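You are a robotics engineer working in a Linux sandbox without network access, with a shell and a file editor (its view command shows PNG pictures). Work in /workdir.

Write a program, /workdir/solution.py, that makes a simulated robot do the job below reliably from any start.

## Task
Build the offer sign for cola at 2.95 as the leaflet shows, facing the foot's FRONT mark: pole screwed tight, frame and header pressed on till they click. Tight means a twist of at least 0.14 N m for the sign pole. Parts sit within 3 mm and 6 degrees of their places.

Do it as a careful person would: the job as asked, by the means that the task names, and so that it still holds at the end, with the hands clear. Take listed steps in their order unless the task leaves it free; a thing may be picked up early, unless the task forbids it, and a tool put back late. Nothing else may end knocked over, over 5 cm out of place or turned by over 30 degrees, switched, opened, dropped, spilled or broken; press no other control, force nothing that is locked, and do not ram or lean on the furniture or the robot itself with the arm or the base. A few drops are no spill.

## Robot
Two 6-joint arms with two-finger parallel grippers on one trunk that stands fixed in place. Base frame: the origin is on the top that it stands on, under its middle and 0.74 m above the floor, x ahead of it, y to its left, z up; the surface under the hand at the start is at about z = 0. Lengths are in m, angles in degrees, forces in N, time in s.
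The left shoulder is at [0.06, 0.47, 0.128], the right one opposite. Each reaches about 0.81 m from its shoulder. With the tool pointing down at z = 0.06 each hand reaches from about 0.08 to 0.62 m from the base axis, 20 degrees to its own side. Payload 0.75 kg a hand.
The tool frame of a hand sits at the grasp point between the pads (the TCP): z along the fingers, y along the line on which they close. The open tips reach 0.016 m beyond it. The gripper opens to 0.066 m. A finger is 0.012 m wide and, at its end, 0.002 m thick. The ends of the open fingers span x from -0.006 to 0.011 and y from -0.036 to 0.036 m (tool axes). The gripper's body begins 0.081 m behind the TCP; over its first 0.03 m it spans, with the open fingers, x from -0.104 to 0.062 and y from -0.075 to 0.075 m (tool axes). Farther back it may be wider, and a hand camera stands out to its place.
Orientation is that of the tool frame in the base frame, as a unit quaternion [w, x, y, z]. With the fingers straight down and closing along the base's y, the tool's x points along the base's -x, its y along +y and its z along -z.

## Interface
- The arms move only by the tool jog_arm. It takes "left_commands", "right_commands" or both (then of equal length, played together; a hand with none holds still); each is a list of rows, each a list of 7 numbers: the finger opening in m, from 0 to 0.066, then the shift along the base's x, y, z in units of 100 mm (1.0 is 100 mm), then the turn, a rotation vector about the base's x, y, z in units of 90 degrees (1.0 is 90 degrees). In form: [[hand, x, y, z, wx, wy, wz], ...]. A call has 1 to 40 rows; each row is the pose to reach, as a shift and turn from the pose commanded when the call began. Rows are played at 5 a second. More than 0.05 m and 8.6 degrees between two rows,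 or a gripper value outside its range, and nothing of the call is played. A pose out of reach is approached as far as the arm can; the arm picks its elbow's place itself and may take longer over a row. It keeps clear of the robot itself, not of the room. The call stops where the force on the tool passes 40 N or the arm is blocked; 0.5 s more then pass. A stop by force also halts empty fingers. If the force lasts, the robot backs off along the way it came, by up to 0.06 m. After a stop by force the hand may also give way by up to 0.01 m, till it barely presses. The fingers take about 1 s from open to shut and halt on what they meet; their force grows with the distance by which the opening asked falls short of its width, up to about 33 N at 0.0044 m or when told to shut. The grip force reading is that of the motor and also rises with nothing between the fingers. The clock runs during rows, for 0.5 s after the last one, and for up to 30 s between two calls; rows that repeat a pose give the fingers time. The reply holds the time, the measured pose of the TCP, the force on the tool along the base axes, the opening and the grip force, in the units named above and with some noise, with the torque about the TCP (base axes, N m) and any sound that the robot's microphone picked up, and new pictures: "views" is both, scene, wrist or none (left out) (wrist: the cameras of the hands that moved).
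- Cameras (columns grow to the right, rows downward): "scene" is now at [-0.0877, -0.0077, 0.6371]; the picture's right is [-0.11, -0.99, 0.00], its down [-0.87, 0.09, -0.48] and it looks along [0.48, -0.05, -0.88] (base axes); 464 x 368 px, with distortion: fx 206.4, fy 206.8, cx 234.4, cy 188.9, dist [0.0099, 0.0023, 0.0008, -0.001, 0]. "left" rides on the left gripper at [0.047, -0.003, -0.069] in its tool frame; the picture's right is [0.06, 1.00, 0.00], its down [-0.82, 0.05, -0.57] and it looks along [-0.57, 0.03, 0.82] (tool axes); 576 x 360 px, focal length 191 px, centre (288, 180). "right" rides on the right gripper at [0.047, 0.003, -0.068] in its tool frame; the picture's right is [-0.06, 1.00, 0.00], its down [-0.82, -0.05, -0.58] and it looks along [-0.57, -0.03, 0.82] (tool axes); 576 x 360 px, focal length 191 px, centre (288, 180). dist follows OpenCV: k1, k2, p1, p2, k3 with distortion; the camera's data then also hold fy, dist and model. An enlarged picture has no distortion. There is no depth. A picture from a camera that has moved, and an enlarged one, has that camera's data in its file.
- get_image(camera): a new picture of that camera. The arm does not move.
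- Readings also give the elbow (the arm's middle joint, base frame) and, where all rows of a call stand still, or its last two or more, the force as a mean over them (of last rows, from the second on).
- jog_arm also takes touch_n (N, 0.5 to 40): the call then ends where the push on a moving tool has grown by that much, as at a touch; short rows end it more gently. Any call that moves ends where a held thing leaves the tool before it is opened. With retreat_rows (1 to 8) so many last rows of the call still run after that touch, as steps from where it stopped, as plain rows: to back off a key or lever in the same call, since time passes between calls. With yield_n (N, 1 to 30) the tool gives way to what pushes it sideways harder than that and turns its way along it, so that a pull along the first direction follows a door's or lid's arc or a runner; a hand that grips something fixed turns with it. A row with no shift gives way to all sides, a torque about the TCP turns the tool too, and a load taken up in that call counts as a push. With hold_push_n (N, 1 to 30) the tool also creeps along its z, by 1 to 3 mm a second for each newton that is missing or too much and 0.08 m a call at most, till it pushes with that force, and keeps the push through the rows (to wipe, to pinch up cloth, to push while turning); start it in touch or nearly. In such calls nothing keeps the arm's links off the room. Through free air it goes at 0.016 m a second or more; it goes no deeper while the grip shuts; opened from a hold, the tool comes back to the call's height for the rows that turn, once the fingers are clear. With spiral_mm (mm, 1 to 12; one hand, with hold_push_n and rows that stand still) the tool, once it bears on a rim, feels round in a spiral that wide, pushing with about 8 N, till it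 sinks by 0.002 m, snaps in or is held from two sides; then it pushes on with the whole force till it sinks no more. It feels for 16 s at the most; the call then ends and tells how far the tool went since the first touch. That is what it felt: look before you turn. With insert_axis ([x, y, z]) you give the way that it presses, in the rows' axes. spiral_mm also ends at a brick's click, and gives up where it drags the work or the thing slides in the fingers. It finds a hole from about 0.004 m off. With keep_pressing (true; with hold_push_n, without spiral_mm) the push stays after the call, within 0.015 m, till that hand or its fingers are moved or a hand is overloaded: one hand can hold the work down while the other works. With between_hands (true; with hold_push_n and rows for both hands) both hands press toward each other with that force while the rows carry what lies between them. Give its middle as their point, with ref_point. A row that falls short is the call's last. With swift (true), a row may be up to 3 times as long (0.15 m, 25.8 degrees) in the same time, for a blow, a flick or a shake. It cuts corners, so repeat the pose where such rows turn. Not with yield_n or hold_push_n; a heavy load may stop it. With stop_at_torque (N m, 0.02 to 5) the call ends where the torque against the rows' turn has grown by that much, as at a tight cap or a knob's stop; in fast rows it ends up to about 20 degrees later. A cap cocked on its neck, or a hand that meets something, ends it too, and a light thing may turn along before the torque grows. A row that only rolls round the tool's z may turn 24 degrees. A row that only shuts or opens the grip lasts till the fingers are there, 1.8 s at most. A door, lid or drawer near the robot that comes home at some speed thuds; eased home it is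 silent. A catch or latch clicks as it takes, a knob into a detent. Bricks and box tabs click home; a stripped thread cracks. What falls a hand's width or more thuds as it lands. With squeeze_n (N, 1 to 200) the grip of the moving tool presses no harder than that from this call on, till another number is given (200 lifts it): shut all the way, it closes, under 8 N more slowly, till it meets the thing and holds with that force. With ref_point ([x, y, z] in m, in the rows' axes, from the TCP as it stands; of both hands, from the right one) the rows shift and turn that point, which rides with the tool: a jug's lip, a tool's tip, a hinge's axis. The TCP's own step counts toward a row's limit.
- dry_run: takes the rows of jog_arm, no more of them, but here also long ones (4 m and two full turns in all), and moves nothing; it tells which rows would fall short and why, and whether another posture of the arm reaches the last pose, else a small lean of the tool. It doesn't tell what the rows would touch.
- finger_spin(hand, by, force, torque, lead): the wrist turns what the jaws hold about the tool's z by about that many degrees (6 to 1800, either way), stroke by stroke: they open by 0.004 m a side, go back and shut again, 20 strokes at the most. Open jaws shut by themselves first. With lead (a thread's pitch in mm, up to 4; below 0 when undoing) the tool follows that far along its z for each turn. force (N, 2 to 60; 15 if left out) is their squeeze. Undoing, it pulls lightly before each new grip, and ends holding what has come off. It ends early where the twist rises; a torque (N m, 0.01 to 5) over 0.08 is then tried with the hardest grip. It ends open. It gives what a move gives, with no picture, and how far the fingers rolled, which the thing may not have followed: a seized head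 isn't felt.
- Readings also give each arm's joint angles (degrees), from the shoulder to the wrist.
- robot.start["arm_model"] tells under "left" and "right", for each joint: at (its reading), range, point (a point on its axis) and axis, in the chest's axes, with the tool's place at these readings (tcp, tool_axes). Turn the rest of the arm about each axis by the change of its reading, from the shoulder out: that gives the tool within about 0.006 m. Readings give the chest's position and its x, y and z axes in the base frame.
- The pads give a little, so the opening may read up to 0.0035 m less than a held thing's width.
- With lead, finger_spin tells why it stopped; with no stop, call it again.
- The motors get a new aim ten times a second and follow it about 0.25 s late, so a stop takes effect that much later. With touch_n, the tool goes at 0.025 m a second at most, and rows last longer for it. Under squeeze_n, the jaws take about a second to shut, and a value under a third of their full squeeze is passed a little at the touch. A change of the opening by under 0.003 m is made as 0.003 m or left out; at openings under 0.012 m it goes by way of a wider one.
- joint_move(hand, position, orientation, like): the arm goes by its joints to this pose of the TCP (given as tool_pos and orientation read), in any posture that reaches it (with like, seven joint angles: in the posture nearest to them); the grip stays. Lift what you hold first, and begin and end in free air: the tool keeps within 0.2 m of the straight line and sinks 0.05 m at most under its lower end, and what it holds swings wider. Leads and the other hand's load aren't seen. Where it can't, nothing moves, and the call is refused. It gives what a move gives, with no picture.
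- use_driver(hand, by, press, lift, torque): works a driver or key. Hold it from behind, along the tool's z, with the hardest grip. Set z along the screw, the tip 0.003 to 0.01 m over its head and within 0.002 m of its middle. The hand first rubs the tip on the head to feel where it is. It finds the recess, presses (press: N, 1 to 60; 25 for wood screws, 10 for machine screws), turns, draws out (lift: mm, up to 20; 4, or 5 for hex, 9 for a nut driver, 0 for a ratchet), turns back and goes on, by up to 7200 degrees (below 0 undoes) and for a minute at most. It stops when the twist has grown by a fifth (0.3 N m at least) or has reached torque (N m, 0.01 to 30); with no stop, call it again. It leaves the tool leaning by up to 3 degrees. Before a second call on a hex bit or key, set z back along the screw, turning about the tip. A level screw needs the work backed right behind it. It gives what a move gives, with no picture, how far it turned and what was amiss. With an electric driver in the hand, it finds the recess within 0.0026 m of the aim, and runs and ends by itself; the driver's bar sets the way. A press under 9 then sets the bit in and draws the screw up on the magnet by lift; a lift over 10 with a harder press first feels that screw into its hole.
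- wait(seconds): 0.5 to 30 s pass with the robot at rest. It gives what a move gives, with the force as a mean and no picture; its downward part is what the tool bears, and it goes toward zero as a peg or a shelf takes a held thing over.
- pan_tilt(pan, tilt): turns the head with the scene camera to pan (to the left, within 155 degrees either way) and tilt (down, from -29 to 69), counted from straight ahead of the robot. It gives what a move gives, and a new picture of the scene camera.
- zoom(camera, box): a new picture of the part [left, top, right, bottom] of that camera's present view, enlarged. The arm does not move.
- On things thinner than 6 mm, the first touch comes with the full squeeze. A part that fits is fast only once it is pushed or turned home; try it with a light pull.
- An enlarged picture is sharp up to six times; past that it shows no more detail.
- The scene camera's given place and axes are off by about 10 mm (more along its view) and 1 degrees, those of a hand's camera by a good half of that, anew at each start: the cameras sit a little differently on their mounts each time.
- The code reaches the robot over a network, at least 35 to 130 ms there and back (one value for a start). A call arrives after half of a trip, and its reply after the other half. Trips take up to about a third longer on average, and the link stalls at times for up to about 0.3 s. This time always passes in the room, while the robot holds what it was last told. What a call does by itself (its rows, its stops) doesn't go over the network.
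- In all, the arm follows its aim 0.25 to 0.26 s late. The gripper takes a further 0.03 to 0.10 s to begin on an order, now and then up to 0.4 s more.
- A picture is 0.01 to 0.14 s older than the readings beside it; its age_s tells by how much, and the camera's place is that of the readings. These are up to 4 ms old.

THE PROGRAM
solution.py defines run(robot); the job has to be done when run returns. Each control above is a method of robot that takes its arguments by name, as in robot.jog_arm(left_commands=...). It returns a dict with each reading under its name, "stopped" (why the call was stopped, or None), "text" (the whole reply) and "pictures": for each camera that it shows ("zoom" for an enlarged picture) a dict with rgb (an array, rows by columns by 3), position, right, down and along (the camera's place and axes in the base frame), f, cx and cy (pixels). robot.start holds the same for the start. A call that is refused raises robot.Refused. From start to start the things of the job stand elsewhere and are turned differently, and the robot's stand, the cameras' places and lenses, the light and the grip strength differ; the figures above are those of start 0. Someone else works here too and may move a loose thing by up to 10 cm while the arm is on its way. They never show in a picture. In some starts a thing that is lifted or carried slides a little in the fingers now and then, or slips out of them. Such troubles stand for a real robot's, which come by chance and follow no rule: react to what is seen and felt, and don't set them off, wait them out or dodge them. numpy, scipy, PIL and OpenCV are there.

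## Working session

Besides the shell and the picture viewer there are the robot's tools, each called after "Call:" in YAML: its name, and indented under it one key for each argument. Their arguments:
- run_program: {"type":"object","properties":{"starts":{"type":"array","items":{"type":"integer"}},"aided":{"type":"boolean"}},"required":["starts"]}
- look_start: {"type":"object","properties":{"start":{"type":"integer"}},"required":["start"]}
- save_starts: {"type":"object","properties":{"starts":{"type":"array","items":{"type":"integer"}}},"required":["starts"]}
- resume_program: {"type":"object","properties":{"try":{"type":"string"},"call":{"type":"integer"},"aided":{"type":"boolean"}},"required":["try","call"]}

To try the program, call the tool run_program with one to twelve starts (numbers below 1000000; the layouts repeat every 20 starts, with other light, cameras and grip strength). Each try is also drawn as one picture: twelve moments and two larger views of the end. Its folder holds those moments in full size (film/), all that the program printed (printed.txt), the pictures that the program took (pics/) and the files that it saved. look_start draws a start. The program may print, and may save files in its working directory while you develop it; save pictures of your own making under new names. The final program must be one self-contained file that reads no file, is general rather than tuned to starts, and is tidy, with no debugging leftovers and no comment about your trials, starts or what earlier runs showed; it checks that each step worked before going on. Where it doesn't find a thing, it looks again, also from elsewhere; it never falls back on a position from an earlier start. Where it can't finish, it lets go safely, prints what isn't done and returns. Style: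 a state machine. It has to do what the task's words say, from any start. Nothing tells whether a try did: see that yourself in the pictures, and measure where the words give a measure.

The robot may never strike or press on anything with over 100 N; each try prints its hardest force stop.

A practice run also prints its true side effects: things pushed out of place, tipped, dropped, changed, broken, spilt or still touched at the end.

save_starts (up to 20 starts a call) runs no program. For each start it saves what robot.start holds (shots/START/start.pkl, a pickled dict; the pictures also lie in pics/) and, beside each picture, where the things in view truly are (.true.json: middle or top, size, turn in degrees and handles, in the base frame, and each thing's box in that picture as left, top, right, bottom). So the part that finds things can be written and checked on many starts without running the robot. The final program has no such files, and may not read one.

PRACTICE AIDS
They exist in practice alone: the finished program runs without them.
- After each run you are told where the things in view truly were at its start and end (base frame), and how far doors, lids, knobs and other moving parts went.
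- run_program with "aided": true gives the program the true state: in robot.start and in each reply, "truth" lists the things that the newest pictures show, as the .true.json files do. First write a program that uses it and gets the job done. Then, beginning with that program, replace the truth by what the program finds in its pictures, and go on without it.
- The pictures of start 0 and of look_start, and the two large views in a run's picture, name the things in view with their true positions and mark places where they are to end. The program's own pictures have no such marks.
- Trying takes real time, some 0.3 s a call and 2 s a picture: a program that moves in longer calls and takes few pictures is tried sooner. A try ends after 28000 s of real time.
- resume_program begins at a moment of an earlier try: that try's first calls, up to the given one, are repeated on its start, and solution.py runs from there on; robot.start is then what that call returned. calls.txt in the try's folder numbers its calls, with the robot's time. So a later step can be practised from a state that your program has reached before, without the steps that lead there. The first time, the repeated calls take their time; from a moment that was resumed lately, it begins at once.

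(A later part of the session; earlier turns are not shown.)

```bash
cd /workdir && cat src/h_fallen.py src/i_survey.py
```

```text
# ---------------------------------------------------------------- how a fallen part can lie

FACES_DOWN = np.array([rx(0), rx(90), rx(180), rx(-90), ry(90), ry(-90)])


class Changes:
    """Where a view differs from a picture that was taken before a part was lifted from between these corners."""

    def __init__(self, view, before, corners):
        earlier = View(before, view.T).image
        exposure = np.median((view.image + 1) / (earlier + 1), axis=(0, 1))
        size = np.linalg.norm(cv2.GaussianBlur(view.image - exposure * earlier, (0, 0), 1), axis=2)
        self.view, self.map = view.explain(), cv2.dilate(np.uint8(size > 3 * np.median(size) + 3), np.ones((3, 3)))
        cv2.fillConvexPoly(self.map, cv2.convexHull(view.project(corners)[0].astype(np.int32)), 1)

    def spots(self):
        """The middle and the radius of each patch of the table that has changed."""
        count, labels = cv2.connectedComponents(cv2.morphologyEx(self.map, cv2.MORPH_OPEN, np.ones((6, 6))))
        found = [self.view.ground(np.argwhere(labels == i)[:, ::-1], 0.015) for i in range(1, count)]
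        spots = [((points.min(0) + points.max(0)) / 2, np.ptp(points, axis=0).max() / 2) for points in found]
        return [(middle, radius) for middle, radius in spots if -0.35 < middle[0] < 0.65 and abs(middle[1]) < 0.55]

    def allow(self, points):
        """At which of these points something new may be: where it has changed, or out of sight."""
        uv, depth = self.view.project(points)
        return (self.map[self.view.pixels(uv)] > 0) | ~self.view.shows(uv, depth)


class Ground:
    """How a shape comes to rest on the table and on what stands there, by a map of their heights."""

    def __init__(self, shape, solids):
        self.shape, self.points = shape, skin(shape.hull, max(shape.size / 15, 0.007))
        self.centre, self.thin, self.heights = self.points.mean(0), np.ptp(self.points[:, 1]) < 5 * MM, np.zeros((1000, 1000), np.float32)
        for corners in (apply(T, list(itertools.product(*box))) for T, boxes in solids for box in boxes):
            if corners[:, 2].min() < 0.04:
                layer = cv2.fillConvexPoly(0 * self.heights, cv2.convexHull(self.cells(corners[:, :2])), corners[:, 2].max())
                core = cv2.erode(layer, np.ones((5, 5)))
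                self.heights = np.maximum(self.heights, core if core.any() else layer)

    @staticmethod
    def cells(xy):
        return np.clip(500 * xy + 500.5, 0, 999).astype(np.int32)

    def drop(self, xy, R):
        """How high the shape's centre stays when it is let down at these places, so turned."""
        turned = (np.float32(R).reshape(-1, 3) @ np.float32(self.points - self.centre).T).reshape(len(R), 3, -1)
        cells = self.cells(turned[:, :2] + np.float32(xy)[..., None])
        return (self.heights.take(1000 * cells[:, 1] + cells[:, 0]) - turned[:, 2]).max(1)

    def settle(self, xy, R, angles):
        """The poses that the shape reaches from there by tipping, in steps of these angles, while its centre sinks."""
        z = self.drop(xy, R)
        for angle, axis, side in itertools.product(angles, range(3), (1, -1)):
            tipped = R @ turn(axis, side * angle * DEG)
            height = self.drop(xy, tipped)
            sinks = height < z - 0.01 * MM * angle
            R, z = np.where(sinks[:, None, None], tipped, R), np.where(sinks, height, z)
        poses = np.tile(np.eye(4), (len(R), 1, 1))
        poses[:, :3, :3], poses[:, :3, 3] = R, np.c_[xy, z] - R @ self.centre
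        return poses

    def middles(self, poses):
        return apply(poses, [self.centre])[:, 0]

    def flipped(self, T):
        """The resting poses that take up about the same room as this one."""
        poses = T @ np.array(self.shape.flips())
        return poses if self.thin else self.settle(self.middles(poses)[:, :2], poses[:, :3, :3], (12, 6, 3, 1.5, 0.7))

    def scatter(self, middle, reach, count):
        """Resting poses round a place: half of them tumbled, half set on a face. A round shape keeps its y level."""
        heading, slope, roll, *xy = RANDOM.uniform(-1, 1, (5, count))
        xy, R = middle[:2] + reach * np.transpose(xy), turn(2, np.pi * heading)
        tumbled = turn(1, np.arccos(slope)) @ turn(2, np.pi * roll * (len(self.shape.lo) > 0))
        return np.vstack([self.settle(xy, R @ tumbled, (24, 24, 24, 12, 6, 3, 1.5)), self.settle(xy, R @ RANDOM.choice(FACES_DOWN, count), (3,))])

    def vary(self, poses, shift):
        """Resting poses about this far from the given ones."""
        steps = RANDOM.normal(0, shift, (len(poses), 5))
        R = rot(steps[:, 2:] * [0.5, 0.5, 1.5] / self.shape.size) @ poses[:, :3, :3]
        return self.settle(self.middles(poses)[:, :2] + 0.7 * steps[:, :2], R, (6, 6, 6, 3, 1.5, 0.7))


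class Rummage:
    """The search of one view for a fallen part, by its outline, its colour and what has changed on the table."""

    def __init__(self, view, ground, colour, changes):
        self.view, self.ground, self.shape, self.changes = view.explain(), ground, ground.shape, changes
        self.coloured = colour(*np.moveaxis(view.image + 1, 2, 0))
        self.inside = ground.centre + 0.8 * (ground.points[np.linspace(0, len(ground.points) - 1, 48).astype(int)] - ground.centre)

    def support(self, poses):
        """For each pose, the share of the part that shows, and how much of that has its colour and is new."""
        points = apply(poses, self.inside)
        uv, depth = self.view.project(points)
        shown, right = self.view.shows(uv, depth), self.coloured[self.view.pixels(uv)] & (self.changes.allow(points) if self.changes else True)
        return shown.mean(1), (shown & right).sum(1) / (shown.sum(1) + 1)

    def breadth(self, poses):
        """Less than 1 where a tile is seen nearly edge on, for then any line would pass for it."""
        facing = np.abs((unit(self.ground.middles(poses) - self.view.T[:3, 3]) * poses[:, :3, 1]).sum(1))
        return np.minimum(facing / 0.25 + (not self.ground.thin), 1)

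    def flattened(self, T):
        """The pose of a tile that lies on the bare table where this one shows."""
        tip = Rotation.align_vectors([Z], [np.copysign(1, T[2, 1]) * T[:3, 1]])[0].as_matrix()
        middle = self.view.ground(self.view.project(self.ground.middles(T[None]))[0], 2 * MM)[0]
        return pose(middle, tip @ T[:3, :3]) @ pose(-self.ground.centre)

    def agreement(self, poses, blur):
        """How well the picture shows the part at each of many poses, within a blur in metres."""
        view, depth = self.view, np.median(self.view.project(poses[:, :3, 3])[1])
        maps = view.edge_maps(self.shape.tint, int(np.clip(0.6 * blur * view.f / depth, 1, 15)))
        eyes = np.einsum("nij,ni->nj", poses[:, :3, :3], view.T[:3, 3] - poses[:, :3, 3])
        aspects, scores = np.round(3 * unit(eyes - self.ground.centre)) @ [1, 7, 49], np.zeros(len(poses))
        for alike in (aspects == aspect for aspect in np.unique(aspects)):
            *edges, kind = self.shape.edges(eyes[alike].mean(0), self.shape.size / 20)
            uv, depth, normal, length = view.trace(poses[alike], *(a[kind == OUTLINE] for a in edges))
            shown = length * view.shows(uv, depth)
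            scores[alike] = (maps[(sector(normal), *view.pixels(uv))] * shown).sum(1) / ((0.6 * shown + 0.4 * length).sum(1) + 10)
        return scores * self.support(poses)[1] * self.breadth(poses)

    def guesses(self, middle, reach, keep=6):
        """Distinct resting poses near a place that agree best with the picture."""
        poses = self.ground.scatter(middle, reach, int(np.clip(3e6 * reach ** 2, 6000, 30000)))
        for blur, parents in ((6 * MM, 300), (3 * MM, 100), (2 * MM, 30)):
            poses = poses[np.argsort(-self.agreement(poses, blur))[:parents]]
            poses = np.vstack([poses, self.ground.vary(poses[np.arange(3000) % parents], blur)])
        poses, found = poses[np.argsort(-self.agreement(poses, 1.5 * MM))], []
        while len(poses) and len(found) < keep:
            found.append(poses[0])
            poses = poses[np.linalg.norm(self.ground.middles(poses) - self.ground.middles(poses[:1]), axis=1) > 4 * MM]
        return found


# ---------------------------------------------------------------- finding things on the table

AREA = np.array([(x, y, 0) for x in (0.02, 0.55) for y in (-0.5, 0.47)])
HAND_LOOKOUTS = ((230, 180, 270, 20), (200, 180, 240, 0), (300, 180, 260, 60), (280, 300, 270, 20))
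WIDE_PLACES = ((-40, 55), (40, 55))
NARROW_PLACES = ((-52, 0), (0, 0), (52, 0), (-30, -55), (30, -55))
FALLEN = spread(3, 3, 2, 3, 3, 3)
SEATED = spread(1.5, 1, 3, 3, 3, 5)

# How a thing looks from afar: the ways it can rest, the step of the headings to try, its colour
# (as shares of the table's; None where only its contours show), and its area in m^2.
Looks = namedtuple("Looks", "rests step colour area")
LOOKS = {
    "foot": Looks([np.eye(3)], 180, lambda r, g, b: (r < 0.5) & (b < 0.5) & (r < 1.3 * b), 0.016),
    "holder": Looks([np.eye(3)], 45, lambda r, g, b: (r > 1.45 * b) & (g > 1.1 * b) & (g < 2.2 * b), 0.018),
    "frame": Looks([np.eye(3), rx(98.4), rx(-97.8)], 180, lambda r, g, b: (r > 1.8 * g) & (g < 1.5 * b), 0.012),
    "header": Looks([np.eye(3), rx(90), rx(180)], 180, lambda r, g, b: (g > 2 * b) & (r > 2 * b), 0.006),
    "pole": Looks([np.eye(3), ry(94.6)], 30, None, 0.003),
}


def pale(r, g, b):
    return np.maximum(r, g) < 1.4 * b


def resting(shape, R):
    """The pose in which a shape, so turned, rests on the table round the origin."""
    points = shape.ridges(2 * MM)[0] @ R.T
    middle = (points.min(0) + points.max(0)) / 2
    return pose([-middle[0], -middle[1], -min(points[:, 2].min(), 0) if R[2, 2] > 0.99 else -points[:, 2].min()], R)


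def patches(view, looks):
    """The patches of a view with about a thing's colour and size: their middles and headings, the likeliest first."""
    if looks.colour:
        found = looks.colour(*np.moveaxis(view.image / np.median(view.image[view.mask > 0], axis=0), 2, 0))
    else:
        grey, known = view.image.mean(2), view.mask.astype(np.float32)
        ground = cv2.GaussianBlur(grey * known, (0, 0), 3) / (cv2.GaussianBlur(known, (0, 0), 3) + 1e-6)
        busy = cv2.GaussianBlur(np.abs(grey - ground) * known, (0, 0), 1.5) > 0.022 * np.median(grey)
        disc = cv2.getStructuringElement(cv2.MORPH_ELLIPSE, (9, 9))
        found = cv2.morphologyEx(cv2.morphologyEx(busy * view.mask, cv2.MORPH_CLOSE, disc[2:-2, 2:-2]), cv2.MORPH_OPEN, disc) > 0
    count, labels = cv2.connectedComponents(cv2.morphologyEx(found * view.mask, cv2.MORPH_CLOSE, np.ones((3, 3))))
    result = []
    for label_ in range(1, count):
        points = view.ground(np.argwhere(labels == label_)[:, ::-1], 0.015)
        middle, sight = points.mean(0), points.mean(0) - view.T[:3, 3]
        share = len(points) * (sight @ view.T[:3, 2]) ** 3 / (view.f ** 2 * abs(sight[2])) / looks.area
        if 0.2 < share < 3 and min(np.linalg.norm(middle - SHOULDER[hand]) for hand in HANDS) < 0.7 and middle[0] > -0.08:
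            along = np.linalg.eigh(np.cov(points[:, :2].T))[1][:, 1]
            result.append((abs(np.log(share)), middle * [1, 1, 0], np.arctan2(along[1], along[0]) / DEG % 180 - 180))
    return [patch[1:] for patch in sorted(result, key=lambda patch: patch[0])]


def wide_tiles(view, holder):
    """How purple (above 0) or green (below) the two wide places of the holder look."""
    faces = [[(x + dx, y - 2, z) for dx in range(-28, 29, 8) for z in (55, 62, 69)] for x, y in WIDE_PLACES]
    uv = view.project(apply(holder, np.array(faces) * MM))[0].astype(np.float32)
    r, g, b = np.moveaxis(cv2.remap(view.image, uv, None, cv2.INTER_LINEAR, borderMode=cv2.BORDER_REPLICATE) + 1, 2, 0)
    return np.median(np.where(g > r, r - g, np.maximum(b - g, 0)) / (r + g + b), axis=1)


def evidence(view, name, fit):
    """How well a fitted pose explains the picture. The holder's way round shows in the colours of its wide tiles."""
    return fit.quality + (2 * np.minimum(np.abs(wide_tiles(view, fit.T)), 0.1).sum() if name == "holder" else 0)


# One way that a thing may lie: the pose that a view shows, and the pose on a parent, with its spread, to start from.
Option = namedtuple("Option", "score found view parent T sigma")
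score = operator.attrgetter("score")


class Survey:
    """Finds things anew, wherever they lie. Of a part that may have fallen it keeps the last known place."""

    def __init__(self, cell):
        self.cell, self.world, self.fallen, self.slots = cell, cell.world, {}, {}
        self.before, self.changes, self.tried, self.failures = None, None, [], 0

    def clear_sight(self):
        """Parks the arms. Tells whether the scene camera is exposed well enough to be of use."""
        for hand in HANDS:
            self.cell.park(hand)
        return 25 < np.median(self.cell.lens["scene"]["rgb"]) < 235

    def remember(self, name):
        """Keeps a picture of the table from before a part is lifted."""
        if name not in self.fallen and self.clear_sight():
            self.before, self.failures = (self.cell.picture("scene", AREA, 1), apply(self.world.place(name), SHAPES[name].corners)), 0

    def lookouts(self):
        """Takes up one point of view after the other and gives its camera."""
        if self.clear_sight():
            yield "scene"
            for pan in () if self.before else (25, -25, 0):
                self.cell.turn_head(pan)
                yield "scene"
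        for hand, side in zip(HANDS, (1, -1)):
            if not self.world.carried(hand):
                self.cell.grip(hand, 0.066)
                for x, y, z, tilt in HAND_LOOKOUTS:
                    self.cell.travel(hand, at(x, side * y, z, ry(-tilt) @ DOWN))
                    yield hand
                self.cell.park(hand)

    def find(self, name):
        if name in self.fallen:
            return self.find_fallen(name)
        search = {"leaflet": self.find_leaflet, "tiles": self.read_tiles}.get(name, lambda camera: self.find_part(camera, name))
        return any(search(camera) for camera in self.lookouts())

    def find_leaflet(self, camera):
        view = self.cell.view(camera, self.cell.picture(camera, np.vstack([AREA, AREA + [0.2, 0, 0.3]]), 0), "leaflet")
        design = SHAPES["leaflet"].prints[0]
        best = np.array([450, 0, -90])
        for reach, count in (((250, 450, 30), 30000), ((20, 20, 8), 2000), ((6, 6, 3), 2000)):
            tries = best + RANDOM.uniform(-1, 1, (count, 3)) * reach
            scores = np.concatenate([view.likeness(design, [at(x, y, 0, rz(yaw)) for x, y, yaw in part])
                                     for part in np.split(tries, count // 2000)])
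            best = tries[scores.argmax()]
        if scores.max() > 0.6:
            self.world.put("leaflet", SHAPES["leaflet"], None, at(*best[:2], 0, rz(best[2])), spread(10, 10, 1, 1, 1, 2))
        return scores.max() > 0.6

    def overview(self, camera, name):
        """A view of the whole work area in which the robot and the other known things are left out."""
        view = self.cell.view(camera, self.cell.picture(camera, AREA, 0), name, alone=True)
        arms = [solid for hand in HANDS if hand != camera for solid in self.cell.arm(hand)]
        for T, boxes in self.cell.solids(without=[name]) + arms:
            for box in boxes + np.array([-4, 4]) * MM:
                corners = apply(T, list(itertools.product(*box)))
                if view.project(corners)[1].min() > 0.05:
                    view.cover(corners)
        return view

    def find_part(self, camera, name):
        return self.examine(camera, name, patches(self.overview(camera, name), LOOKS[name])[:4])

    def spots(self, name):
        """Where a fallen part may be (middle, reach), the likeliest first."""
        size, seat, last = SHAPES[name].size, SEATS[name], self.fallen[name]
        spots = [(middle, 0.02 + abs(radius - size / 2)) for middle, radius in self.changes.spots() if radius > 0.3 * size] if self.changes else []
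        spots += [(last * [1, 1, 0], 0.08), (apply(self.world.place(seat.parent) @ seat.T, SHAPES[name].corners.mean(0)), 0.04)]
        spots += [(self.world.place(thing)[:3, 3], 0.11) for thing in ("foot", "holder")]
        return sorted(spots, key=lambda spot: spot[1] + np.linalg.norm((spot[0] - last)[:2]) / 4)

    def find_fallen(self, name):
        """Searches each spot with the scene camera and then, or at once where that has misled, with each hand's from the side.

        After a search in vain, the next one also allows for a part that is too faint to show as a change.
        """
        cell, self.changes = self.cell, None
        if self.clear_sight():
            if self.before and self.failures % 2 == 0:
                self.changes = Changes(cell.view("scene", cell.picture("scene", AREA, 1), name), *self.before)
            if len(self.tried) % 2 == 0 and self.rummage("scene", name, self.spots(name)):
                return True
        for middle, reach in self.spots(name):
            left = unit(np.cross(Z, middle - cell.nominal["scene"][:3, 3]))
            for hand, side in list(zip(HANDS, (left, -left)))[::1 if middle[1] > 0 else -1]:
                cell.park(OTHER[hand])
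                if look_out(cell, hand, middle, [unit(side + Z)], 1000 * SHAPES[name].size + 110) == hand and self.rummage(hand, name, [(middle, reach)]):
                    return True
        self.failures += 1
        return False

    def lose(self, name):
        """Forgets where a part is, but for the last known place, and notes that place if it was sought there in vain."""
        middle = apply(self.world.place(name), SHAPES[name].corners.mean(0))
        self.tried = self.tried + [middle] if name in self.fallen else []
        self.fallen.setdefault(name, middle)
        del self.world.things[name]

    def confirm(self, camera, name):
        """Takes a closer look at a loose thing, with an open mind as to which way round it is."""
        if name in self.fallen:
            return self.rummage(camera, name, [(apply(self.world.place(name), SHAPES[name].corners.mean(0)), 0.02)])
        T = max((self.world.place(name) @ inv(resting(SHAPES[name], R)) for R in LOOKS[name].rests), key=lambda T: T[2, 2])
        return self.examine(camera, name, [(T[:3, 3] * [1, 1, 0], yaw_of(T))])

    def option(self, camera, name, view, parent, T, sigma, former):
        """Fits a thing to a view from a pose on a parent. The way round in which it was last seen counts for a little more."""
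        world, shape = self.world, SHAPES[name]
        world.put(name, shape, parent, T, sigma)
        fit = locate([view], shape, world.place(name), world.expect(name, camera, self.cell.nominal[camera])[1])
        as_before = former is not None and former.parent is None and np.linalg.norm(offset(fit.T, former.reference)[3:]) < 30 * DEG
        return Option(evidence(view, name, fit) + 0.08 * as_before, fit.T, view, parent, T, sigma)

    def adopt(self, camera, name, options, least, former):
        """Takes the best of the options if it is good enough; else the thing stays as it was."""
        best = max(options, key=score, default=None)
        if best is None or best.score < least:
            self.world.things.pop(name, None)
            self.world.things.update({name: former} if former else {})
            return False
        self.world.put(name, SHAPES[name], best.parent, best.T, best.sigma)
        return self.cell.absorb(camera, name, [best.view], 0)

    def examine(self, camera, name, places):
        """Tries each way that a thing can rest on the table at each place (middle, heading)."""
        cell, shape, looks, former = self.cell, SHAPES[name], LOOKS[name], self.world.things.get(name)
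        sigma, options = spread(0.1 * shape.size / MM, 0.1 * shape.size / MM, 0.3, 0.3, 0.3, min(0.4 * looks.step, 12)), []
        for middle, heading in places:
            picture = cell.picture(camera, middle[None] + [0, 0, 0.02], shape.size / 2 + 0.035)
            if picture is None:
                continue
            view = cell.view(camera, picture, name, alone=True)
            for R in looks.rests:
                for yaw in [0] if name in ("pole", "header") and abs(R[2, 2]) > 0.99 else range(0, 360, looks.step):
                    option = self.option(camera, name, view, None, pose(middle, rz(heading + yaw)) @ resting(shape, R), sigma, former)
                    T = option.found @ inv(resting(shape, R))
                    options.append(option._replace(T=pose([*T[:2, 3], 0], rz(yaw_of(T))) @ resting(shape, R)))
            if max(map(score, options)) > 0.8:
                break
        return self.adopt(camera, name, options, LEAST_QUALITY.get(name, 0.5) + 0.05, former)

    def ways(self, camera, name, picture, middle, reach, former):
        """The ways that a fallen part may lie by one picture: round a spot, as it was last seen, in its seat and in its slot."""
        cell, world, shape = self.cell, self.world, SHAPES[name]
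        world.things.pop(name, None)
        for thing in [thing for thing in LOOKS if thing in world.things and world.things[thing].parent is None]:
            world.doubt(thing, spread(1, 1, 0, 0, 0, 1))
            cell.absorb(camera, thing, [cell.view(camera, picture, thing)], LEAST_QUALITY.get(thing, 0.5))
        ground = Ground(shape, cell.solids())
        search = Rummage(cell.view(camera, picture, name), ground, name in LOOKS and LOOKS[name].colour or pale, self.changes)

        def option(T, parent=None):
            result = self.option(camera, name, search.view, parent, T, SEATED if parent else FALLEN, former)
            poses = (at(z=2) @ result.found)[None]
            (shown,), (right,) = search.support(poses)
            tried = [np.linalg.norm(ground.middles(poses) - place) < 0.015 for place in self.tried]
            weight = min(1, shown / (0.2 if parent else 0.6)) * min(1, right / 0.7) * (1 if former else search.breadth(poses)[0])
            return result._replace(score=result.score * weight - 0.08 * sum(tried))

        best = max(map(option, search.guesses(middle, reach) + ([former.reference] if former else [])), key=score)
        homes = [(SEATS[name].T, SEATS[name].parent)]
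        if name in TILES:
            best = max(best, option(search.flattened(best.found)), key=score)
            homes.append((self.slots[name], "holder"))
        return [best, *map(option, ground.flipped(best.found)), *itertools.starmap(option, homes)]

    def rummage(self, camera, name, spots):
        """Looks for a fallen part round each spot (middle, reach)."""
        former, least, options = self.world.things.get(name), LEAST_QUALITY.get(name, 0.5), []
        for middle, reach in spots:
            picture = self.cell.picture(camera, middle[None], reach + 0.6 * SHAPES[name].size)
            if picture is not None and max(map(score, options), default=0) < least + 0.3:
                options += self.ways(camera, name, picture, middle, reach, former)
        return self.adopt(camera, name, options, least + (0 if former else 0.1), former)

    def read_tiles(self, camera):
        """Tells which tile stands in which place of the holder."""
        cell, world = self.cell, self.world
        if not self.confirm(camera, "holder"):
            return False
        holder = world.place("holder")
        view = cell.view(camera, cell.picture(camera, apply(holder, SHAPES["holder"].corners * [1, 1, 3.5]), 0.01), "holder")
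        shifts = list(itertools.product(range(-4, 5), range(-8, 9)))
        scores = np.array([[view.likeness(SHAPES[name].prints[0], [holder @ at(x + dx, y, 10 + dz) for dx, dz in shifts]).max()
                            for x, y in NARROW_PLACES] for name in NUMBERS])
        order = max(itertools.permutations(range(5)), key=lambda order: scores[range(5), order].sum())
        purple = wide_tiles(view, holder)
        if scores[range(5), order].min() < 0.6 or np.ptp(purple) < 0.05:
            return False
        places = [WIDE_PLACES[purple.argmax()], WIDE_PLACES[purple.argmin()], *(NARROW_PLACES[i] for i in order)]
        for name, (x, y) in zip(TILES, places):
            self.slots[name] = at(x, y, 10)
            world.put(name, SHAPES[name], "holder", self.slots[name], spread(0.5, 0.3, 0.3, 1, 0.5, 0.5))
        return True
```

```bash
cd /workdir && cat src/j_plan.py; cat dev/dbg.py; cat dev/lib.py | head -60; cat dev/t_stat.py; cat dev/x_drop.py
```

```text
# ---------------------------------------------------------------- grasps and plans

# In the leaflet's order: where each part goes on its parent, how far above that (mm) it begins to
# enter, how far to each side the fit reaches, how far along the parent it keeps aside on its way
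# down past posts and neighbours, and whether it has to be pressed till it clicks.
Seat = namedtuple("Seat", "parent T entry reach berth clicks")
SEATS = {
    "pole": Seat("foot", at(z=22), 9, 18, 0, False),
    "frame": Seat("foot", at(z=80), 12, 30, 0, True),
    "cola": Seat("frame", at(-60.3, 0, 18), 44, 42, 7, False),
    "two": Seat("frame", at(-5.1, 0, 18), 44, 26, 3, False),
    "nine": Seat("frame", at(39.1, 0, 18), 44, 26, 0, False),
    "five": Seat("frame", at(77.3, 0, 18), 44, 26, -3.5, False),
    "header": Seat("frame", at(z=77), 8, 106, 0, True),
}
TILTS = (0, -15, 15, -30, 30, -45, 45)
HAND_OVER = 5

# The tool's pose in the part's frame, the part's width there, the opening with which
# the fingers come round it, and whether it can be mounted so.
Grasp = namedtuple("Grasp", "T width opening cost mounts")
Step = namedtuple("Step", "state hand grasp T")


def pinches(points, closing, pointing, tilts, width, cost=0.0, mounts=False, spare=20):
    """Grasps with the pads' middle at these points (mm), each way round and tilted about the closing line."""
    return [Grasp(at(*point, np.c_[np.cross(side * closing, pointing), side * closing, pointing] @ ry(tilt)) @ inv(PAD),
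                  width * MM, (width + spare) * MM, cost + (tilt / 50) ** 2, mounts)
            for point in points for side in (1, -1) for tilt in tilts]


def tile_grasps(half):
    """By the faces from above, from the sides and from below; by the edges for a tile that lies."""
    edge = half - 7
    grasps = (pinches([(0, 0, 60)], Y, -Z, TILTS, 4, mounts=True)
              + pinches([(-edge, 0, 59), (edge, 0, 59)], Y, -Z, TILTS, 4, edge / 10, mounts=True)
              + pinches([(0, 0, 6)], Y, Z, (0, -30, 30), 4, 1.5))
    for side in (1, -1):
        for z, cost in ((14, 0.5), (33, 3.0), (52, 3.0)):
            grasps += pinches([(side * edge, 0, z)], Y, -side * X, (0, -30, 30), 4, cost)
        if half < 25:
            grasps += pinches([(0, side * 4.5, z) for z in (20, 33)], X, -side * Y, TILTS, 2 * half, 2.0)
            grasps += pinches([(0, side * 4.5, z) for z in (8, 33, 58)], X, -side * Y, TILTS, 2 * half, 5.0, spare=8)
        else:
            grasps += [grasp for closing in (X, Z) for grasp in pinches([(0, side * 4.5, 33)], closing, -side * Y, TILTS[:5], 66, 30.0, spare=0)]
    return grasps


def pole_grasps():
    tilts = (0, -30, 30, -45, 45, -60, 60, -75, 75, -90, 90)
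    grasps = [grasp for roll in range(30, 180, 30) for grasp in pinches([(0, 0, 44)], rz(roll) @ Y, -Z, tilts, 22, mounts=True)]
    for spare, cost in ((20, 0), (4, 2)):
        grasps += pinches([(0, 0, 44)], Y, -Z, tilts, 22, cost, True, spare)
        grasps += pinches([(0, 0, 9)], Y, X, TILTS[:3], 29, cost, False, spare) + pinches([(0, 0, 9)], Y, -X, TILTS[:3], 29, cost, False, spare)
    return grasps


GRASPS = {
    "pole": pole_grasps(),
    "frame": (pinches([(0, 0, 14)], Y, -Z, (0, -10, 10), 24, mounts=True)
              + pinches([(-80, 0, 14), (80, 0, 14)], Y, -Z, TILTS, 24, 0.5)
              + pinches([(58.2, 0.2, 52)], Y, -Z, TILTS, 11.6)
              + pinches([(x, 14.2, 9) for x in (-65, -40, 40, 65)], Z, -Y, TILTS[:3], 18, 1.0)
              + pinches([(x, -7, 9) for x in (-60, 39)], Z, Y, TILTS[:3], 18, 1.0)),
    "header": (pinches([(0, 0, 27)], Y, -Z, TILTS, 16, mounts=True)
               + pinches([(-60, 0, 27), (60, 0, 27)], Y, -Z, TILTS, 16)
               + pinches([(-60, 0, 11), (60, 0, 11)], Y, Z, TILTS, 16)
               + [grasp for side in (1, -1)
                  for grasp in pinches([(x, side * 3.5, 19) for x in (-65, -45, 45, 65)], Z, -side * Y, TILTS[:5], 38, 0.5)]),
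    "cola": tile_grasps(33),
    **{name: tile_grasps(16) for name in ("two", "nine", "five")},
}


def rate(cell, hand, poses, opening, solids):
    """The cost of standing at these poses, which grows as the joints' range or the room runs out."""
    q = joints_for(hand, np.array(poses))
    easy = ease(q - cell.world.x[cell.world.zero[hand]]).min()
    if easy < 3:
        return np.inf
    fingertips = Space(hand, finger_points(opening), solids).clearance(q, -MM).min()
    palm = Space(hand, PALM_SKIN, solids).clearance(q).min()
    if fingertips < -4 * MM or palm < 4 * MM:
        return np.inf
    room = np.array([easy / 14, q[:, 2].min() / (90 * DEG), fingertips / 0.01, palm / 0.03])
    return 3 * (np.maximum(1 - room, 0) ** 2).sum() + 10 * (fingertips < 1.5 * MM) + 6 * (easy < 8)


class Planner:
    """Chooses the hands and grasps by which one part gets to its seat, handing it over where needed."""

    def __init__(self, cell, name):
        self.cell, self.world, self.name = cell, cell.world, name
        self.solids, self.hull = cell.solids(without=[name]), [(np.eye(4), SHAPES[name].hull)]
        self.grasps = [grasp for grasp in GRASPS[name] if gap(apply(grasp.T, PALM_SKIN), self.hull) > 0.003]
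        self.rates, self.meetings = {}, {}

    def rate(self, hand, poses, opening):
        key = (hand, opening, (np.round(poses, 4) + 0.0).tobytes())
        if key not in self.rates:
            self.rates[key] = rate(self.cell, hand, poses, opening, self.solids)
        return self.rates[key]

    def pick_cost(self, hand, grasp):
        T = self.world.place(self.name) @ grasp.T
        return self.rate(hand, [T, T @ at(z=-45), T @ at(z=-90), at(z=50) @ T], grasp.opening)

    def mounting(self, hand, grasp):
        """The cost of mounting with this grasp, and the best way round for the part on its parent."""
        seat, options = SEATS[self.name], [(np.inf, None)]
        for yaw in range(0, 360, 30) if self.name == "pole" else [0]:
            S = seat.T @ at(R=rz(yaw))
            T = self.world.place(seat.parent) @ S @ grasp.T
            if grasp.mounts and self.rate(hand, [T], grasp.width - MM) < np.inf:
                options.append((self.rate(hand, [T, T @ at(z=-45), at(z=seat.entry + 45) @ T], grasp.opening), S))
        return min(options, key=lambda option: option[0])

    def meeting(self, giver, first, second):
        """The part's pose at which it can pass from the first grasp to the other hand's second, or None."""
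        taker = OTHER[giver]
        tools = {giver: np.array([first.T @ at(z=-back) for back in (0, 25, 50)]),
                 taker: np.array([second.T @ at(z=-back) for back in (0, 45, 90)])}
        for (a, b), (grasp, other) in zip(((giver, taker), (taker, giver)), ((first, second), (second, first))):
            if gap(apply(tools[a], hand_points(grasp.opening)), [(other.T, hand_boxes(other.opening))]).min() < 0.012:
                return None
        wrists = {hand: apply(tools[hand][0], -HAND_LENGTH * Z) for hand in HANDS}
        middle, across = (first.T[:3, 3] + second.T[:3, 3]) / 2, unit(wrists["left"] - wrists["right"])
        ahead = unit(np.cross(across, wrists["left"] - middle + 1e-4))
        R = rot(RANDOM.uniform(-1, 1, (1500, 3)) * [0.5, 1.2, 0.6]) @ np.array([ahead, across, np.cross(ahead, across)])
        T = np.tile(np.eye(4), (len(R), 1, 1))
        T[:, :3, :3], T[:, :3, 3] = R, RANDOM.uniform((0.2, -0.12, 0.2), (0.42, 0.12, 0.34), (len(R), 3)) - R @ middle
        q = {hand: joints_for(hand, T[:, None] @ tools[hand]) for hand in HANDS}
        easy = np.minimum(*(ease(q[hand]).min(1) for hand in HANDS))
        for i in np.argsort(-easy)[:60]:
            load = apply(T[i], skin(SHAPES[self.name].hull, 0.02))
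            if easy[i] > 10 and gap(load, self.solids) > 0.04 and all(
                    Space(hand, hand_points(0.04), self.solids).clearance(q[hand][i]).min() > 0.035 and
                    Space(hand, PALM_SKIN, arm_boxes(OTHER[hand], q[OTHER[hand]][i, 0], 0.04)[1:]).clearance(q[hand][i]).min() > 0.035
                    for hand in HANDS):
                return T[i]
        return None

    def can_meet(self, giver, i, j):
        if (giver, i, j) not in self.meetings:
            self.meetings[giver, i, j] = self.meeting(giver, self.grasps[i], self.grasps[j])
        return self.meetings[giver, i, j] is not None

    def cheapest(self, firsts, mounts, takes):
        """The cheapest chain of holds (hand, grasp number) from a first one, by hand-overs to those of takes, to one that mounts, or None."""
        least = {hand: min(HAND_OVER + self.grasps[i].cost + mounts[hand, i] for i in takes) for hand in HANDS}
        queue, reached = [], set()

        def add(cost, chain):
            hand, i = chain[-1]
            cost += HAND_OVER + self.grasps[i].cost
            heapq.heappush(queue, (cost + min(least[OTHER[hand]], HAND_OVER + least[hand]), cost, chain, False))
            heapq.heappush(queue, (cost + mounts[hand, i], cost, chain, True))

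        for hold, cost in firsts.items():
            add(cost, [hold])
        while queue and queue[0][0] < np.inf:
            _, cost, chain, done = heapq.heappop(queue)
            if (done or chain[-1] not in reached) and (len(chain) == 1 or self.can_meet(*chain[-2], chain[-1][1])):
                if done:
                    return chain
                reached.add(chain[-1])
                for i in takes:
                    add(cost, chain + [(OTHER[chain[-1][0]], i)])
        return None

    def ways_out(self, points):
        """The level shifts that take a lying part to the most open places without rubbing on anything, each with its cost."""
        shifts = turn(2, RANDOM.uniform(0, 2 * np.pi, 300))[..., 0] * RANDOM.uniform(0.03, 0.14, (300, 1))
        ends = points.mean(0) + shifts
        free = gap(points + shifts[:, None] * fractions(12)[:, None, None, None], self.solids, 0.01).min(0) > min(gap(points, self.solids), 0) - MM
        costs = 15 * np.linalg.norm(shifts, axis=1) - 60 * gap(ends[:, None] + np.outer((0.03, 0.08, 0.13), Z), self.solids, 0.1)
        usable = free & (np.abs(ends - AREA.mean(0))[:, :2] < (0.2, 0.35)).all(1)
        return [(shifts[i], costs[i]) for i in np.argsort(costs) if usable[i]][:40]

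    def dragging(self):
        """The step in which shut fingertips, set on top of a lying part, draw it out into the open; None if there is none."""
        T, shape, tips = self.world.place(self.name), SHAPES[self.name], finger_points(0)
        points, least, best = apply(T, skin(shape.hull, 0.008)), np.inf, None
        for shift, cost in self.ways_out(points) * 30:
            aside = 0.7 * (RANDOM.choice(points) - points.mean(0)) * [1, 1, 0]
            over = points.mean(0) + aside + Z
            spot = over - Z * min(shape.first_hit(apply(inv(T), over), apply(inv(T), [over - Z]))[0], 2)
            R = rz(RANDOM.uniform(0, 360)) @ ry(RANDOM.uniform(0, 65)) @ DOWN @ rz(RANDOM.uniform(0, 360))
            tool = pose(spot - R @ tips[(tips @ R[2]).argmin()], R)
            poses = [pose(share * shift) @ tool @ at(z=-back) for share, back in ((0, 0), (0, 45), (0, 90), (0.5, 0), (1, 0), (1, 45))]
            for hand in HANDS:
                total = cost + 200 * aside @ aside / shape.size + rate(self.cell, hand, poses, 0, self.solids)
                if total < least:
                    least, best = total, Step("drag", hand, Grasp(inv(T) @ tool, 0, 0.03, 0, False), pose(shift))
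        return best

    def next_step(self, show=False):
        """The first step of the cheapest plan (show: of one in which the other hand gets to see the held part)."""
        holder, grasps = self.world.things[self.name].parent, self.grasps
        takes = [i for i, grasp in enumerate(grasps) if grasp.opening > grasp.width]
        if holder in HANDS:
            grasps.append(self.cell.grasp[holder]._replace(T=inv(self.world.relative(self.name))))
        holds, held = list(itertools.product(HANDS, range(len(grasps)))), (holder, len(grasps) - 1)
        mounts = {(hand, i): self.mounting(hand, grasps[i])[0] for hand, i in holds}
        if holder in HANDS:
            firsts, mounts[held] = {held: 0}, np.inf if show else mounts[held] / 2
        else:
            firsts = {(hand, i): self.pick_cost(hand, grasps[i]) for hand, i in holds}
        chain = self.cheapest(firsts, mounts, takes)
        if chain is None:
            step = self.dragging() if holder is None else None
            if step is None:
                raise Missing(self.name, "cannot be brought to its place from where it is")
            return step
        (hand, i), *rest = chain
        if holder not in HANDS:
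            return Step("pick", hand, grasps[i], None)
        if not rest:
            return Step("mount", hand, grasps[i], self.mounting(hand, grasps[i])[1])
        return Step("hand_over", OTHER[hand], grasps[rest[0][1]], self.meetings[hand, i, rest[0][1]])


def look_out(cell, hand, target, sides, distance=130):
    """Sets a hand where it sees a point as nearly as it can from one of these sides, and gives its camera; else the scene camera stands in."""
    cell.grip(hand, 0.066)
    space = cell.space(hand)
    T = np.array([pose(target, rz(heading) @ ry(90 + dip) @ rz(roll)) @ at(z=-back)
                  for heading in range(0, 360, 10) for dip in (20, 35, 50) for roll in (0, 180) for back in (distance, distance + 50)])
    q, sights = joints_for(hand, T), apply(T, [[0.047, 0, -0.069]]) - target
    order = np.argsort(np.maximum(30 - ease(q), 0) / 100 - (np.array(sides) @ unit(sights[:, 0]).T).max(0))
    clear = (i for i in order if ease(q[i]) > 12 and space.clearance(q[i])[0] > 0.045
             and gap(target + np.linspace(0.45, 1, 10)[:, None] * sights[i], space.solids) > 0.02)
    for i in itertools.islice(clear, 0, 30, 5):
        if space.path(cell.posture(hand), q[i]) is not None:
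            cell.travel(hand, T[i])
            return hand
    return "scene"


def round_collar(hand, foot, roll):
    """The upright tool pose with the pads round the pole's collar, at this angle of the last joint."""
    q = joints_for(hand, pose(apply(foot, 40 * MM * Z), DOWN))
    return tool_at(hand, np.r_[q[:5], roll * DEG]) @ at(x=-1)


def screwing(cell):
    """The hand that screws the pole best, and the angles of its last joint between which it turns freely."""
    solids, rolls, options = cell.solids(without=["pole"]), range(-150, 151, 30), []
    for hand in HANDS:
        poses = [round_collar(hand, cell.world.place("foot"), roll) for roll in rolls]
        costs = [rate(cell, hand, [T, T @ at(z=-90)], 0.056, solids) for T in poses]
        options += [(max(costs[i:j + 1]) - (j - i), hand, rolls[i], rolls[j]) for i in range(len(rolls)) for j in range(i + 2, len(rolls))]
    if min(options)[0] == np.inf:
        raise Trouble("no hand can turn the pole")
    return min(options)[1:]


def free_place(cell, hand):
    """A tool pose, leaning as now, at which the hand's load is down on the clearest part of the table."""
    space, R = cell.space(hand), cell.world.place(hand)[:3, :3]
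< truncated lines 263-274 >
...L import Image
np.set_printoptions(precision=1, suppress=True, linewidth=200)
SHOW = np.array([1e3] * 3 + [1 / DEG] * 3)
LOG = []; TRUTH = {}; OFFSET = [0]; CELL = []
def N(): return len(LOG) + OFFSET[0]
def draw(view, shape, T):
    im = (255 * (view.rgb / 255.) ** 0.7).astype(np.uint8).copy()
    im[view.mask == 0] = im[view.mask == 0] * 0.7
    pts, uv, depth, n, l, kind = view.outline(shape, T, 1.5 * MM)
    for (u, v), k in zip(uv, kind):
        cv2.circle(im, (int(u * 16), int(v * 16)), 10, [(0, 255, 255), (0, 0, 255), (0, 255, 0), (255, 0, 255)][k], -1, cv2.LINE_AA, 4)
    return im
_locate = locate; LAST = []; USED = []
def locate(views, shape, E, cov):
    fit = _locate(views, shape, E, cov); LAST.append([views, shape, E, cov, fit]); del LAST[:-10]; return fit
_learn = World.learn
def learn(self, name, J, cov, fit, b): USED.append(fit); return _learn(self, name, J, cov, fit, b)
World.learn = learn
_absorb = Cell.absorb
def absorb(self, camera, name, views, least):
    LAST.clear(); USED.clear(); r = _absorb(self, camera, name, views, least); slid = [l[4] for l in LAST].index(USED[0]) if USED else 0
    views, shape, E, cov, fit = LAST[slid]; e = offset(fit.T, E); n = N()
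    print(f'    #{n} {camera} sees {name}: q {fit.quality:.2f} off', e * SHOW, 'chi %.0f' % (e @ np.linalg.solve(cov, e)), ('SLID%d from q %.2f' % (slid, LAST[0][4].quality) if slid else '') if r else 'REJECTED')
    Image.fromarray(np.hstack([draw(v, shape, fit.T) for v in views])).save(f'fit_{n:03d}_{camera}_{name.replace(" ", "_")}.jpg', quality=85)
    key = {id(s): k for k, s in SHAPES.items()}
    pickle.dump((camera, name, [(v.rgb, v.f, v.centre, v.T, v.mask) for v in views], [(key.get(id(s)), U) for s, U in views[0].blockers], E, cov, fit.T), open(f'fit_{n:03d}_{name}.pkl', 'wb'))
    return r
Cell.absorb = absorb
_adopt = Survey.adopt
def adopt(self, camera, name, options, least, former):
    if options:
        b = max(options, key=score); T = b.found; c = SHAPES[name].corners.mean(0)
        o = [p.score for p in options if np.linalg.norm(apply(p.found, c) - apply(T, c)) > .015]
        f = [p.score for p in options if np.linalg.norm(apply(p.found, c) - apply(T, c)) <= .015 and (p.found[:3, 2] @ T[:3, 2] < .9 if name == 'pole' else np.abs(offset(p.found, T)[3:]).max() > .35)]
        print(f'    #{N()} examined {name} by {camera}: best {b.score:.2f} flipped {max(f, default=0):.2f} elsewhere {max(o, default=0):.2f} on {b.parent} mid', apply(T, c) * 1e3, 'z', T[:3, 2], 'y', T[:3, 1], 'cpu %.0f' % time.process_time())
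        if name in self.fallen:
            views = list({id(p.view): p.view for p in options}.values())
            Image.fromarray(np.hstack([draw(v, SHAPES[name], max((p for p in options if p.view is v), key=score).found) for v in views])).save(f'rum_{N():03d}_{camera}_{name}.jpg', quality=85)
            pickle.dump([(v.rgb, v.f, v.centre, v.T, v.mask) for v in views], open(f'rum_{N():03d}_{name}.pkl', 'wb'))
    return _adopt(self, camera, name, options, least, former)
Survey.adopt = adopt
_changes = Changes.__init__
def changes(self, view, before, corners):
    _changes(self, view, before, corners); im = view.rgb.copy(); im[self.map > 0] = im[self.map > 0] * [1, .4, 1]
    Image.fromarray(np.hstack([before['rgb'], view.rgb, im])).save(f'chg_{N():03d}.png')
    pickle.dump(((view.rgb, view.f, view.centre, view.T, view.mask), before, corners), open(f'chg_{N():03d}.pkl', 'wb'))
    print(f'    #{N()} changes at', *[np.r_[m[:2], r] * 1e3 for m, r in self.spots()])
Changes.__init__ = changes
_reads = Cell.reads
def reads(self, camera, name):
    T = self.world.place(name); r = _reads(self, camera, name)
    print(f'    #{N()} {camera} reads {name}: {r} turned', (offset(self.world.place(name), T) * SHOW)[3:]); return r
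Cell.reads = reads
_call = Cell.call
def _logged(self, control, **k):
    r = _call(self, control, **k); LOG.append(control)
    for t in r.get('truth', []): TRUTH[t['name']] = t
    extra = [l for l in r['text'].split('\n') if not l.startswith(('t:', 'left_', 'right_', 'chest', 'head', 'left joints', 'right joints')) and 'times; it has' not in l]
    extra = [l for l in extra if l != 'taken' and l != r['stopped'] and not l.startswith('stops so far')]
    if extra or r['stopped']: print(f'    #{N()} {control} t={r.get("t")} stopped={r["stopped"]} | ' + ' | '.join(extra)[:300])
    return r
Cell.call = _logged
_arrive = Cell.arrive
def arrive(self, hand, T, way, tol, point=np.eye(4)):
    errs = []; go = self.go
    def g(*a):
        go(*a); errs.append(offset(inv(T @ point) @ self.world.place(hand) @ point, np.eye(4)) * SHOW)
    self.go = g
    try: _arrive(self, hand, T, way, tol, point)
    finally: del self.go
    print(f'    #{N()} arrive {hand}:', *[e[:3] for e in errs[:-1]], errs[-1])
Cell.arrive = arrive
_push = Cell.push
def push(self, hand, T, force):
    r = _push(self, hand, T, force)
    print(f'    #{N()} push {force[2]:.0f}: off', offset(self.world.place(hand), T) * SHOW, 'F', self.readings[hand + '_force']); return r
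Cell.push = push
_grip = Cell.grip
def grip(self, hand, opening, **k):
    r = _grip(self, hand, opening, **k)
    if opening == 0: print(f'    #{N()} {hand} shut on {r * 1e3:.1f} force', self.readings[hand + '_finger_force'])
    return r
Cell.grip = grip
_roll = Cell.roll
def roll(self, hand, angle, step, **k):
    q = self.world.joints[hand][5]; r = _roll(self, hand, angle, step, **k)
    if k: print(f'    #{N()} rolled {(self.world.joints[hand][5] - q) / DEG:.0f} torque', self.readings[hand + '_torque'], 'width', self.width(hand))
    return r
Cell.roll = roll
_is_at = Cell.is_at
def is_at(self, hand, T, tol, point=np.eye(4)):
    import sys
    r = _is_at(self, hand, T, tol, point)
    if sys._getframe(1).f_code.co_name in ('line_up', 'take_hold'): print('      there?', r, offset(inv(T @ point) @ self.world.place(hand) @ point, np.eye(4)) * SHOW)
    return r
Cell.is_at = is_at
_watch = Job.watch
def watch(self):
    _watch(self); w = self.world
    if self.part == 'header' or self.part == 'cola': print('      frame on foot', offset(w.relative('frame'), SEATS['frame'].T) * SHOW)
    print(f'    #{N()} MISPLACED', self.misplacement(w.place(self.seat.parent) @ self.step.T) * SHOW, 'in hand' if w.carried(self.step.hand) else '', offset(w.relative(self.part), w.things[self.part].reference) * SHOW)
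Job.watch = watch
def freeze(job):
    c, w = job.cell, job.world
    d = {k: v for k, v in c.__dict__.items() if k not in ('robot', 'world', 'grasp', 'lens', 'readings')}
    d['readings'] = {k: v for k, v in c.readings.items() if k.startswith(('left', 'right', 't')) and k != 'truth'}
    step = job.step and (job.step.state, job.step.hand, tuple(job.step.grasp), job.step.T)
    return dict(cell=d, lens={k: v | {'rgb': v['rgb'].shape} for k, v in c.lens.items()}, grasp={k: tuple(g) for k, g in c.grasp.items()},
                world={k: v for k, v in w.__dict__.items() if k != 'things'}, things={n: (t.parent, t.reference, t.index) for n, t in w.things.items() if n in SHAPES},
                job={k: v for k, v in job.__dict__.items() if k not in ('cell', 'world', 'finder', 'step', 'setbacks')}, step=step, calls=N(), finder=(job.finder.fallen, job.finder.slots), before=job.finder.before, tried=job.finder.tried)
def thaw(robot, st):
    job = Job.__new__(Job); c = job.cell = Cell.__new__(Cell); w = job.world = c.world = World(); c.robot = robot
    c.__dict__.update(st['cell']); w.__dict__.update(st['world']); job.__dict__.update(st['job']); job.setbacks = [Trouble('resumed')] * (st['state'] == 'recover'); job.__dict__.setdefault('amiss', False); c.__dict__.setdefault('drag', {h: np.zeros(6) for h in HANDS}); job.finder = Survey(c)
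    c.lens = {k: v | {'rgb': np.full(v['rgb'], 128)} for k, v in st['lens'].items()}; c.grasp = {k: Grasp(*g) for k, g in st['grasp'].items()}
    w.things = {n: Thing(SHAPES[n], *t) for n, t in st['things'].items()}
    job.__dict__.setdefault('unread', False); job.__dict__.setdefault('choices', 0); job.finder.tried = st.get('tried', []); job.finder.fallen, job.finder.slots = st.get('finder', ({}, {n: w.things[n].reference if n in w.things and w.things[n].parent == 'holder' else at(*{'cola': (-40, 55), 'two': (52, 0), 'nine': (30, -55), 'five': (-52, 0)}.get(n, (0, 0)), 10) for n in TILES}))
    job.finder.before = st.get('before')
    s = st['step']; job.step = s and Step(s[0], s[1], Grasp(*s[2]), s[3]); OFFSET[0] = st['calls']
    return job
def _wrap(name):
    f = getattr(Job, name)
    def g(self):
        tag = self.todo[0] if self.todo else ''
        if name != 'choose':
            s = self.step; more = ''
            if name in ('pick', 'drag', 'hand_over', 'mount'): more = f'{s.hand} pad {apply(s.grasp.T, [.002, 0, .008]) * 1e3} z {s.grasp.T[:3, 2]} x {s.grasp.T[:3, 0]} open {s.grasp.opening * 1e3:.0f}'
            print(f'== {name} {tag} #{N()} t={self.cell.readings["t"]} cpu={time.process_time():.0f}', more)
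        pickle.dump(freeze(self) | dict(state=name), open(f'state_{N():03d}_{name}_{tag}.pkl', 'wb'))
        if (name, tag) == STOP: return 'done'
        try: return f(self)
        except Exception as e:
            if not isinstance(e, Trouble):
                import traceback; print('Error', traceback.format_exc()[-900:])
            raise
    setattr(Job, name, g)
for _n in ('survey', 'choose', 'pick', 'drag', 'hand_over', 'mount', 'press', 'screw', 'check', 'recover', 'start_over', 'give_up', 'finish'): _wrap(_n)
STOP = None; BLOB = None
def run(robot):
    if BLOB:
        st = pickle.loads(zlib.decompress(base64.b64decode(BLOB))); thaw(robot, st).run(st['state'])
    else: Job(robot).run()
import glob,pickle,sys,time
for f in sorted(glob.glob('/workdir/src/[a-y]_*.py')): exec(compile(open(f).read(),f,'exec'))
from PIL import Image
np.set_printoptions(precision=3,suppress=True,linewidth=200)
def q2R(q): return Rotation.from_quat([*q[1:],q[0]]).as_matrix()
def sheet(ims,cols=3,out='/workdir/pics/m.png'):
    h=max(i.shape[0] for i in ims);w=max(i.shape[1] for i in ims)
    W=np.zeros((h*((len(ims)+cols-1)//cols),w*cols,3),np.uint8)
    for k,i in enumerate(ims): W[k//cols*h:k//cols*h+i.shape[0],k%cols*w:k%cols*w+i.shape[1]]=i
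    Image.fromarray(W).save(out)
def gam(im,g=0.6): return (255*(im/255.)**g).astype(np.uint8)
SHOW = np.array([1e3] * 3 + [1 / DEG] * 3)
SH=SHAPES
def loadfit(run,n,name=''):
    cam,name,vs,bl,E,cov,T=pickle.load(open(glob.glob(f'/workdir/runs/{run}*/fit_{n:03d}*{name}.pkl')[0],'rb'))
    V=[]
    for rgb,f,c,Tc,mask in vs:
        v=View(dict(rgb=rgb,f=f,cx=c[0]+.5,cy=c[1]+.5),Tc,[(SH[k],U) for k,U in bl if k in SH]);v.mask=mask;V.append(v)
    return V,bl,E,cov,T
def draw(view,items,scale=1,box=None,g=.7):
    im=cv2.resize(gam(view.rgb,g),None,fx=scale,fy=scale,interpolation=cv2.INTER_CUBIC)
    for shape,T in items:
        pts,uv,depth,n,l,kind=view.outline(shape,T,MM)
        for (u,v),k in zip((uv+.5)*scale-.5,kind): cv2.circle(im,(int(u*16),int(v*16)),14,[(0,255,255),(0,0,255),(0,255,0),(255,0,255)][k],-1,cv2.LINE_AA,4)
    return im if box is None else im[box[1]*scale:box[3]*scale,box[0]*scale:box[2]*scale]
import glob,pickle,re,sys,numpy as np,os
rows=[]
for d in sorted(glob.glob('runs/0[234]*_start*')):
    try: L=open(d+'/printed.txt').read().split('\n')
    except: continue
    state=''
    for l in L:
        if l.startswith('== '): state=' '.join(l.split()[1:3])
        m=re.match(r'\s+#(\d+) (\w+) sees (pole|foot): q ([\d.-]+) off \[(.*?)\] chi (\d+) ?(.*)',l)
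        if m and m[2]!='scene':
            f=f'{d}/fit_{int(m[1]):03d}_{m[3]}.pkl'
            if not os.path.exists(f): continue
            q=float(m[4])
            if (m[3]=='pole' and q<0.55 and q>0) or (m[3]=='foot' and state=='mount pole' and 0.3<q<0.8):
                try: cov=pickle.load(open(f,'rb'))[5]
                except Exception as e: continue
                print(d[5:],m[1],m[2],m[3],state,'q',q,'sd %.1f'%(1e3*np.sqrt(np.diag(cov)[:3].max())),'off',np.round([float(x) for x in m[5].split()[:3]]),m[7])
# drops parts on purpose
import zlib as _z
PLAN = dict(pole=2, frame=1, cola=1, two=1, nine=1, five=1, header=1)
D = dict(rng=None, left=None, done={}, busy=False)
_job_init = Job.take_hold
def take_hold(self, hand, grasp):
    _job_init(self, hand, grasp)
    if D['rng'] is None: D['rng'] = np.random.default_rng(_z.crc32(np.round(self.world.place('foot'), 4).tobytes()))
    n = self.part
    if D['left'] is None and D['done'].get(n, 0) < PLAN.get(n, 0):
        r = D['rng']; D['left'] = int([r.integers(3, 7), r.integers(8, 50), r.integers(50, 120)][r.integers(3)]); print('    ARMED', n, D['left'])
Job.take_hold = take_hold
_press = Job.press
def press(self):
    D['left'] = None; return _press(self)
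Job.press = press
_play = Cell.play
def play(self, hand, poses, **k):
    load = self.world.carried(hand)
    if D['left'] is None or D['busy'] or not load or self.opening[hand] != 0: return _play(self, hand, poses, **k)
    if len(poses) < D['left']:
        D['left'] -= len(poses); return _play(self, hand, poses, **k)
    n, D['left'], D['busy'] = D['left'], None, True
    try:
        r = _play(self, hand, poses[:n], **k)
        if r['stopped']: return r
        D['done'][load[0]] = D['done'].get(load[0], 0) + 1
        print(f'    #{N()} DROP {load[0]} from', apply(self.world.place(load[0]), SHAPES[load[0]].corners.mean(0)) * 1e3)
        self.opening[hand] = min(self.grasp[hand].width + 0.012, 0.066); _play(self, hand, [self.command[hand]] * 4)
        self.opening[hand] = 0; r = _play(self, hand, [self.command[hand]] * 3)
    finally: D['busy'] = False
    return r | dict(stopped='dropped')
Cell.play = play
NAMES = dict(pole='sign pole', frame='price frame', header='sign header', cola='cola tile', two='number two tile', nine='number nine tile', five='number five tile')
_find = Survey.find
def find(self, name):
    r = _find(self, name); t = TRUTH.get(NAMES.get(name))
    if t and name in self.fallen: print(f'    #{N()} TRUTH {name}', np.array(t['centre']) * 1e3, 'yaw', t['yaw'], 'tilt', t['tilt'], 'found' if r else 'NOT FOUND')
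    return r
Survey.find = find
_give_up = Job.give_up
def give_up(self):
    r = _give_up(self)
    if self.part in TILES:
        print('SKIPPED', self.part); n = self.todo.pop(0); self.choices = 0; self.setbacks, self.unknown, self.unread, self.watcher, D['left'] = [], [], False, 'scene', None
        return 'choose'
    return r
Job.give_up = give_up
_straddle = Job.straddle
def straddle(self, hand, T):
    line = self.cell.line
    def l(h, U, pace):
        line(h, U, pace); print(f'    #{N()} straddle off', offset(inv(U) @ self.world.place(h), np.eye(4)) * SHOW, 'F', self.cell.readings[h + '_force'])
        p = self.cell.call('get_image', camera=h)['pictures'][h]['rgb']; Image.fromarray(p).save(f'str_{N():03d}.jpg')
    self.cell.line = l
    try: _straddle(self, hand, T)
    finally: del self.cell.line
Job.straddle = straddle
```

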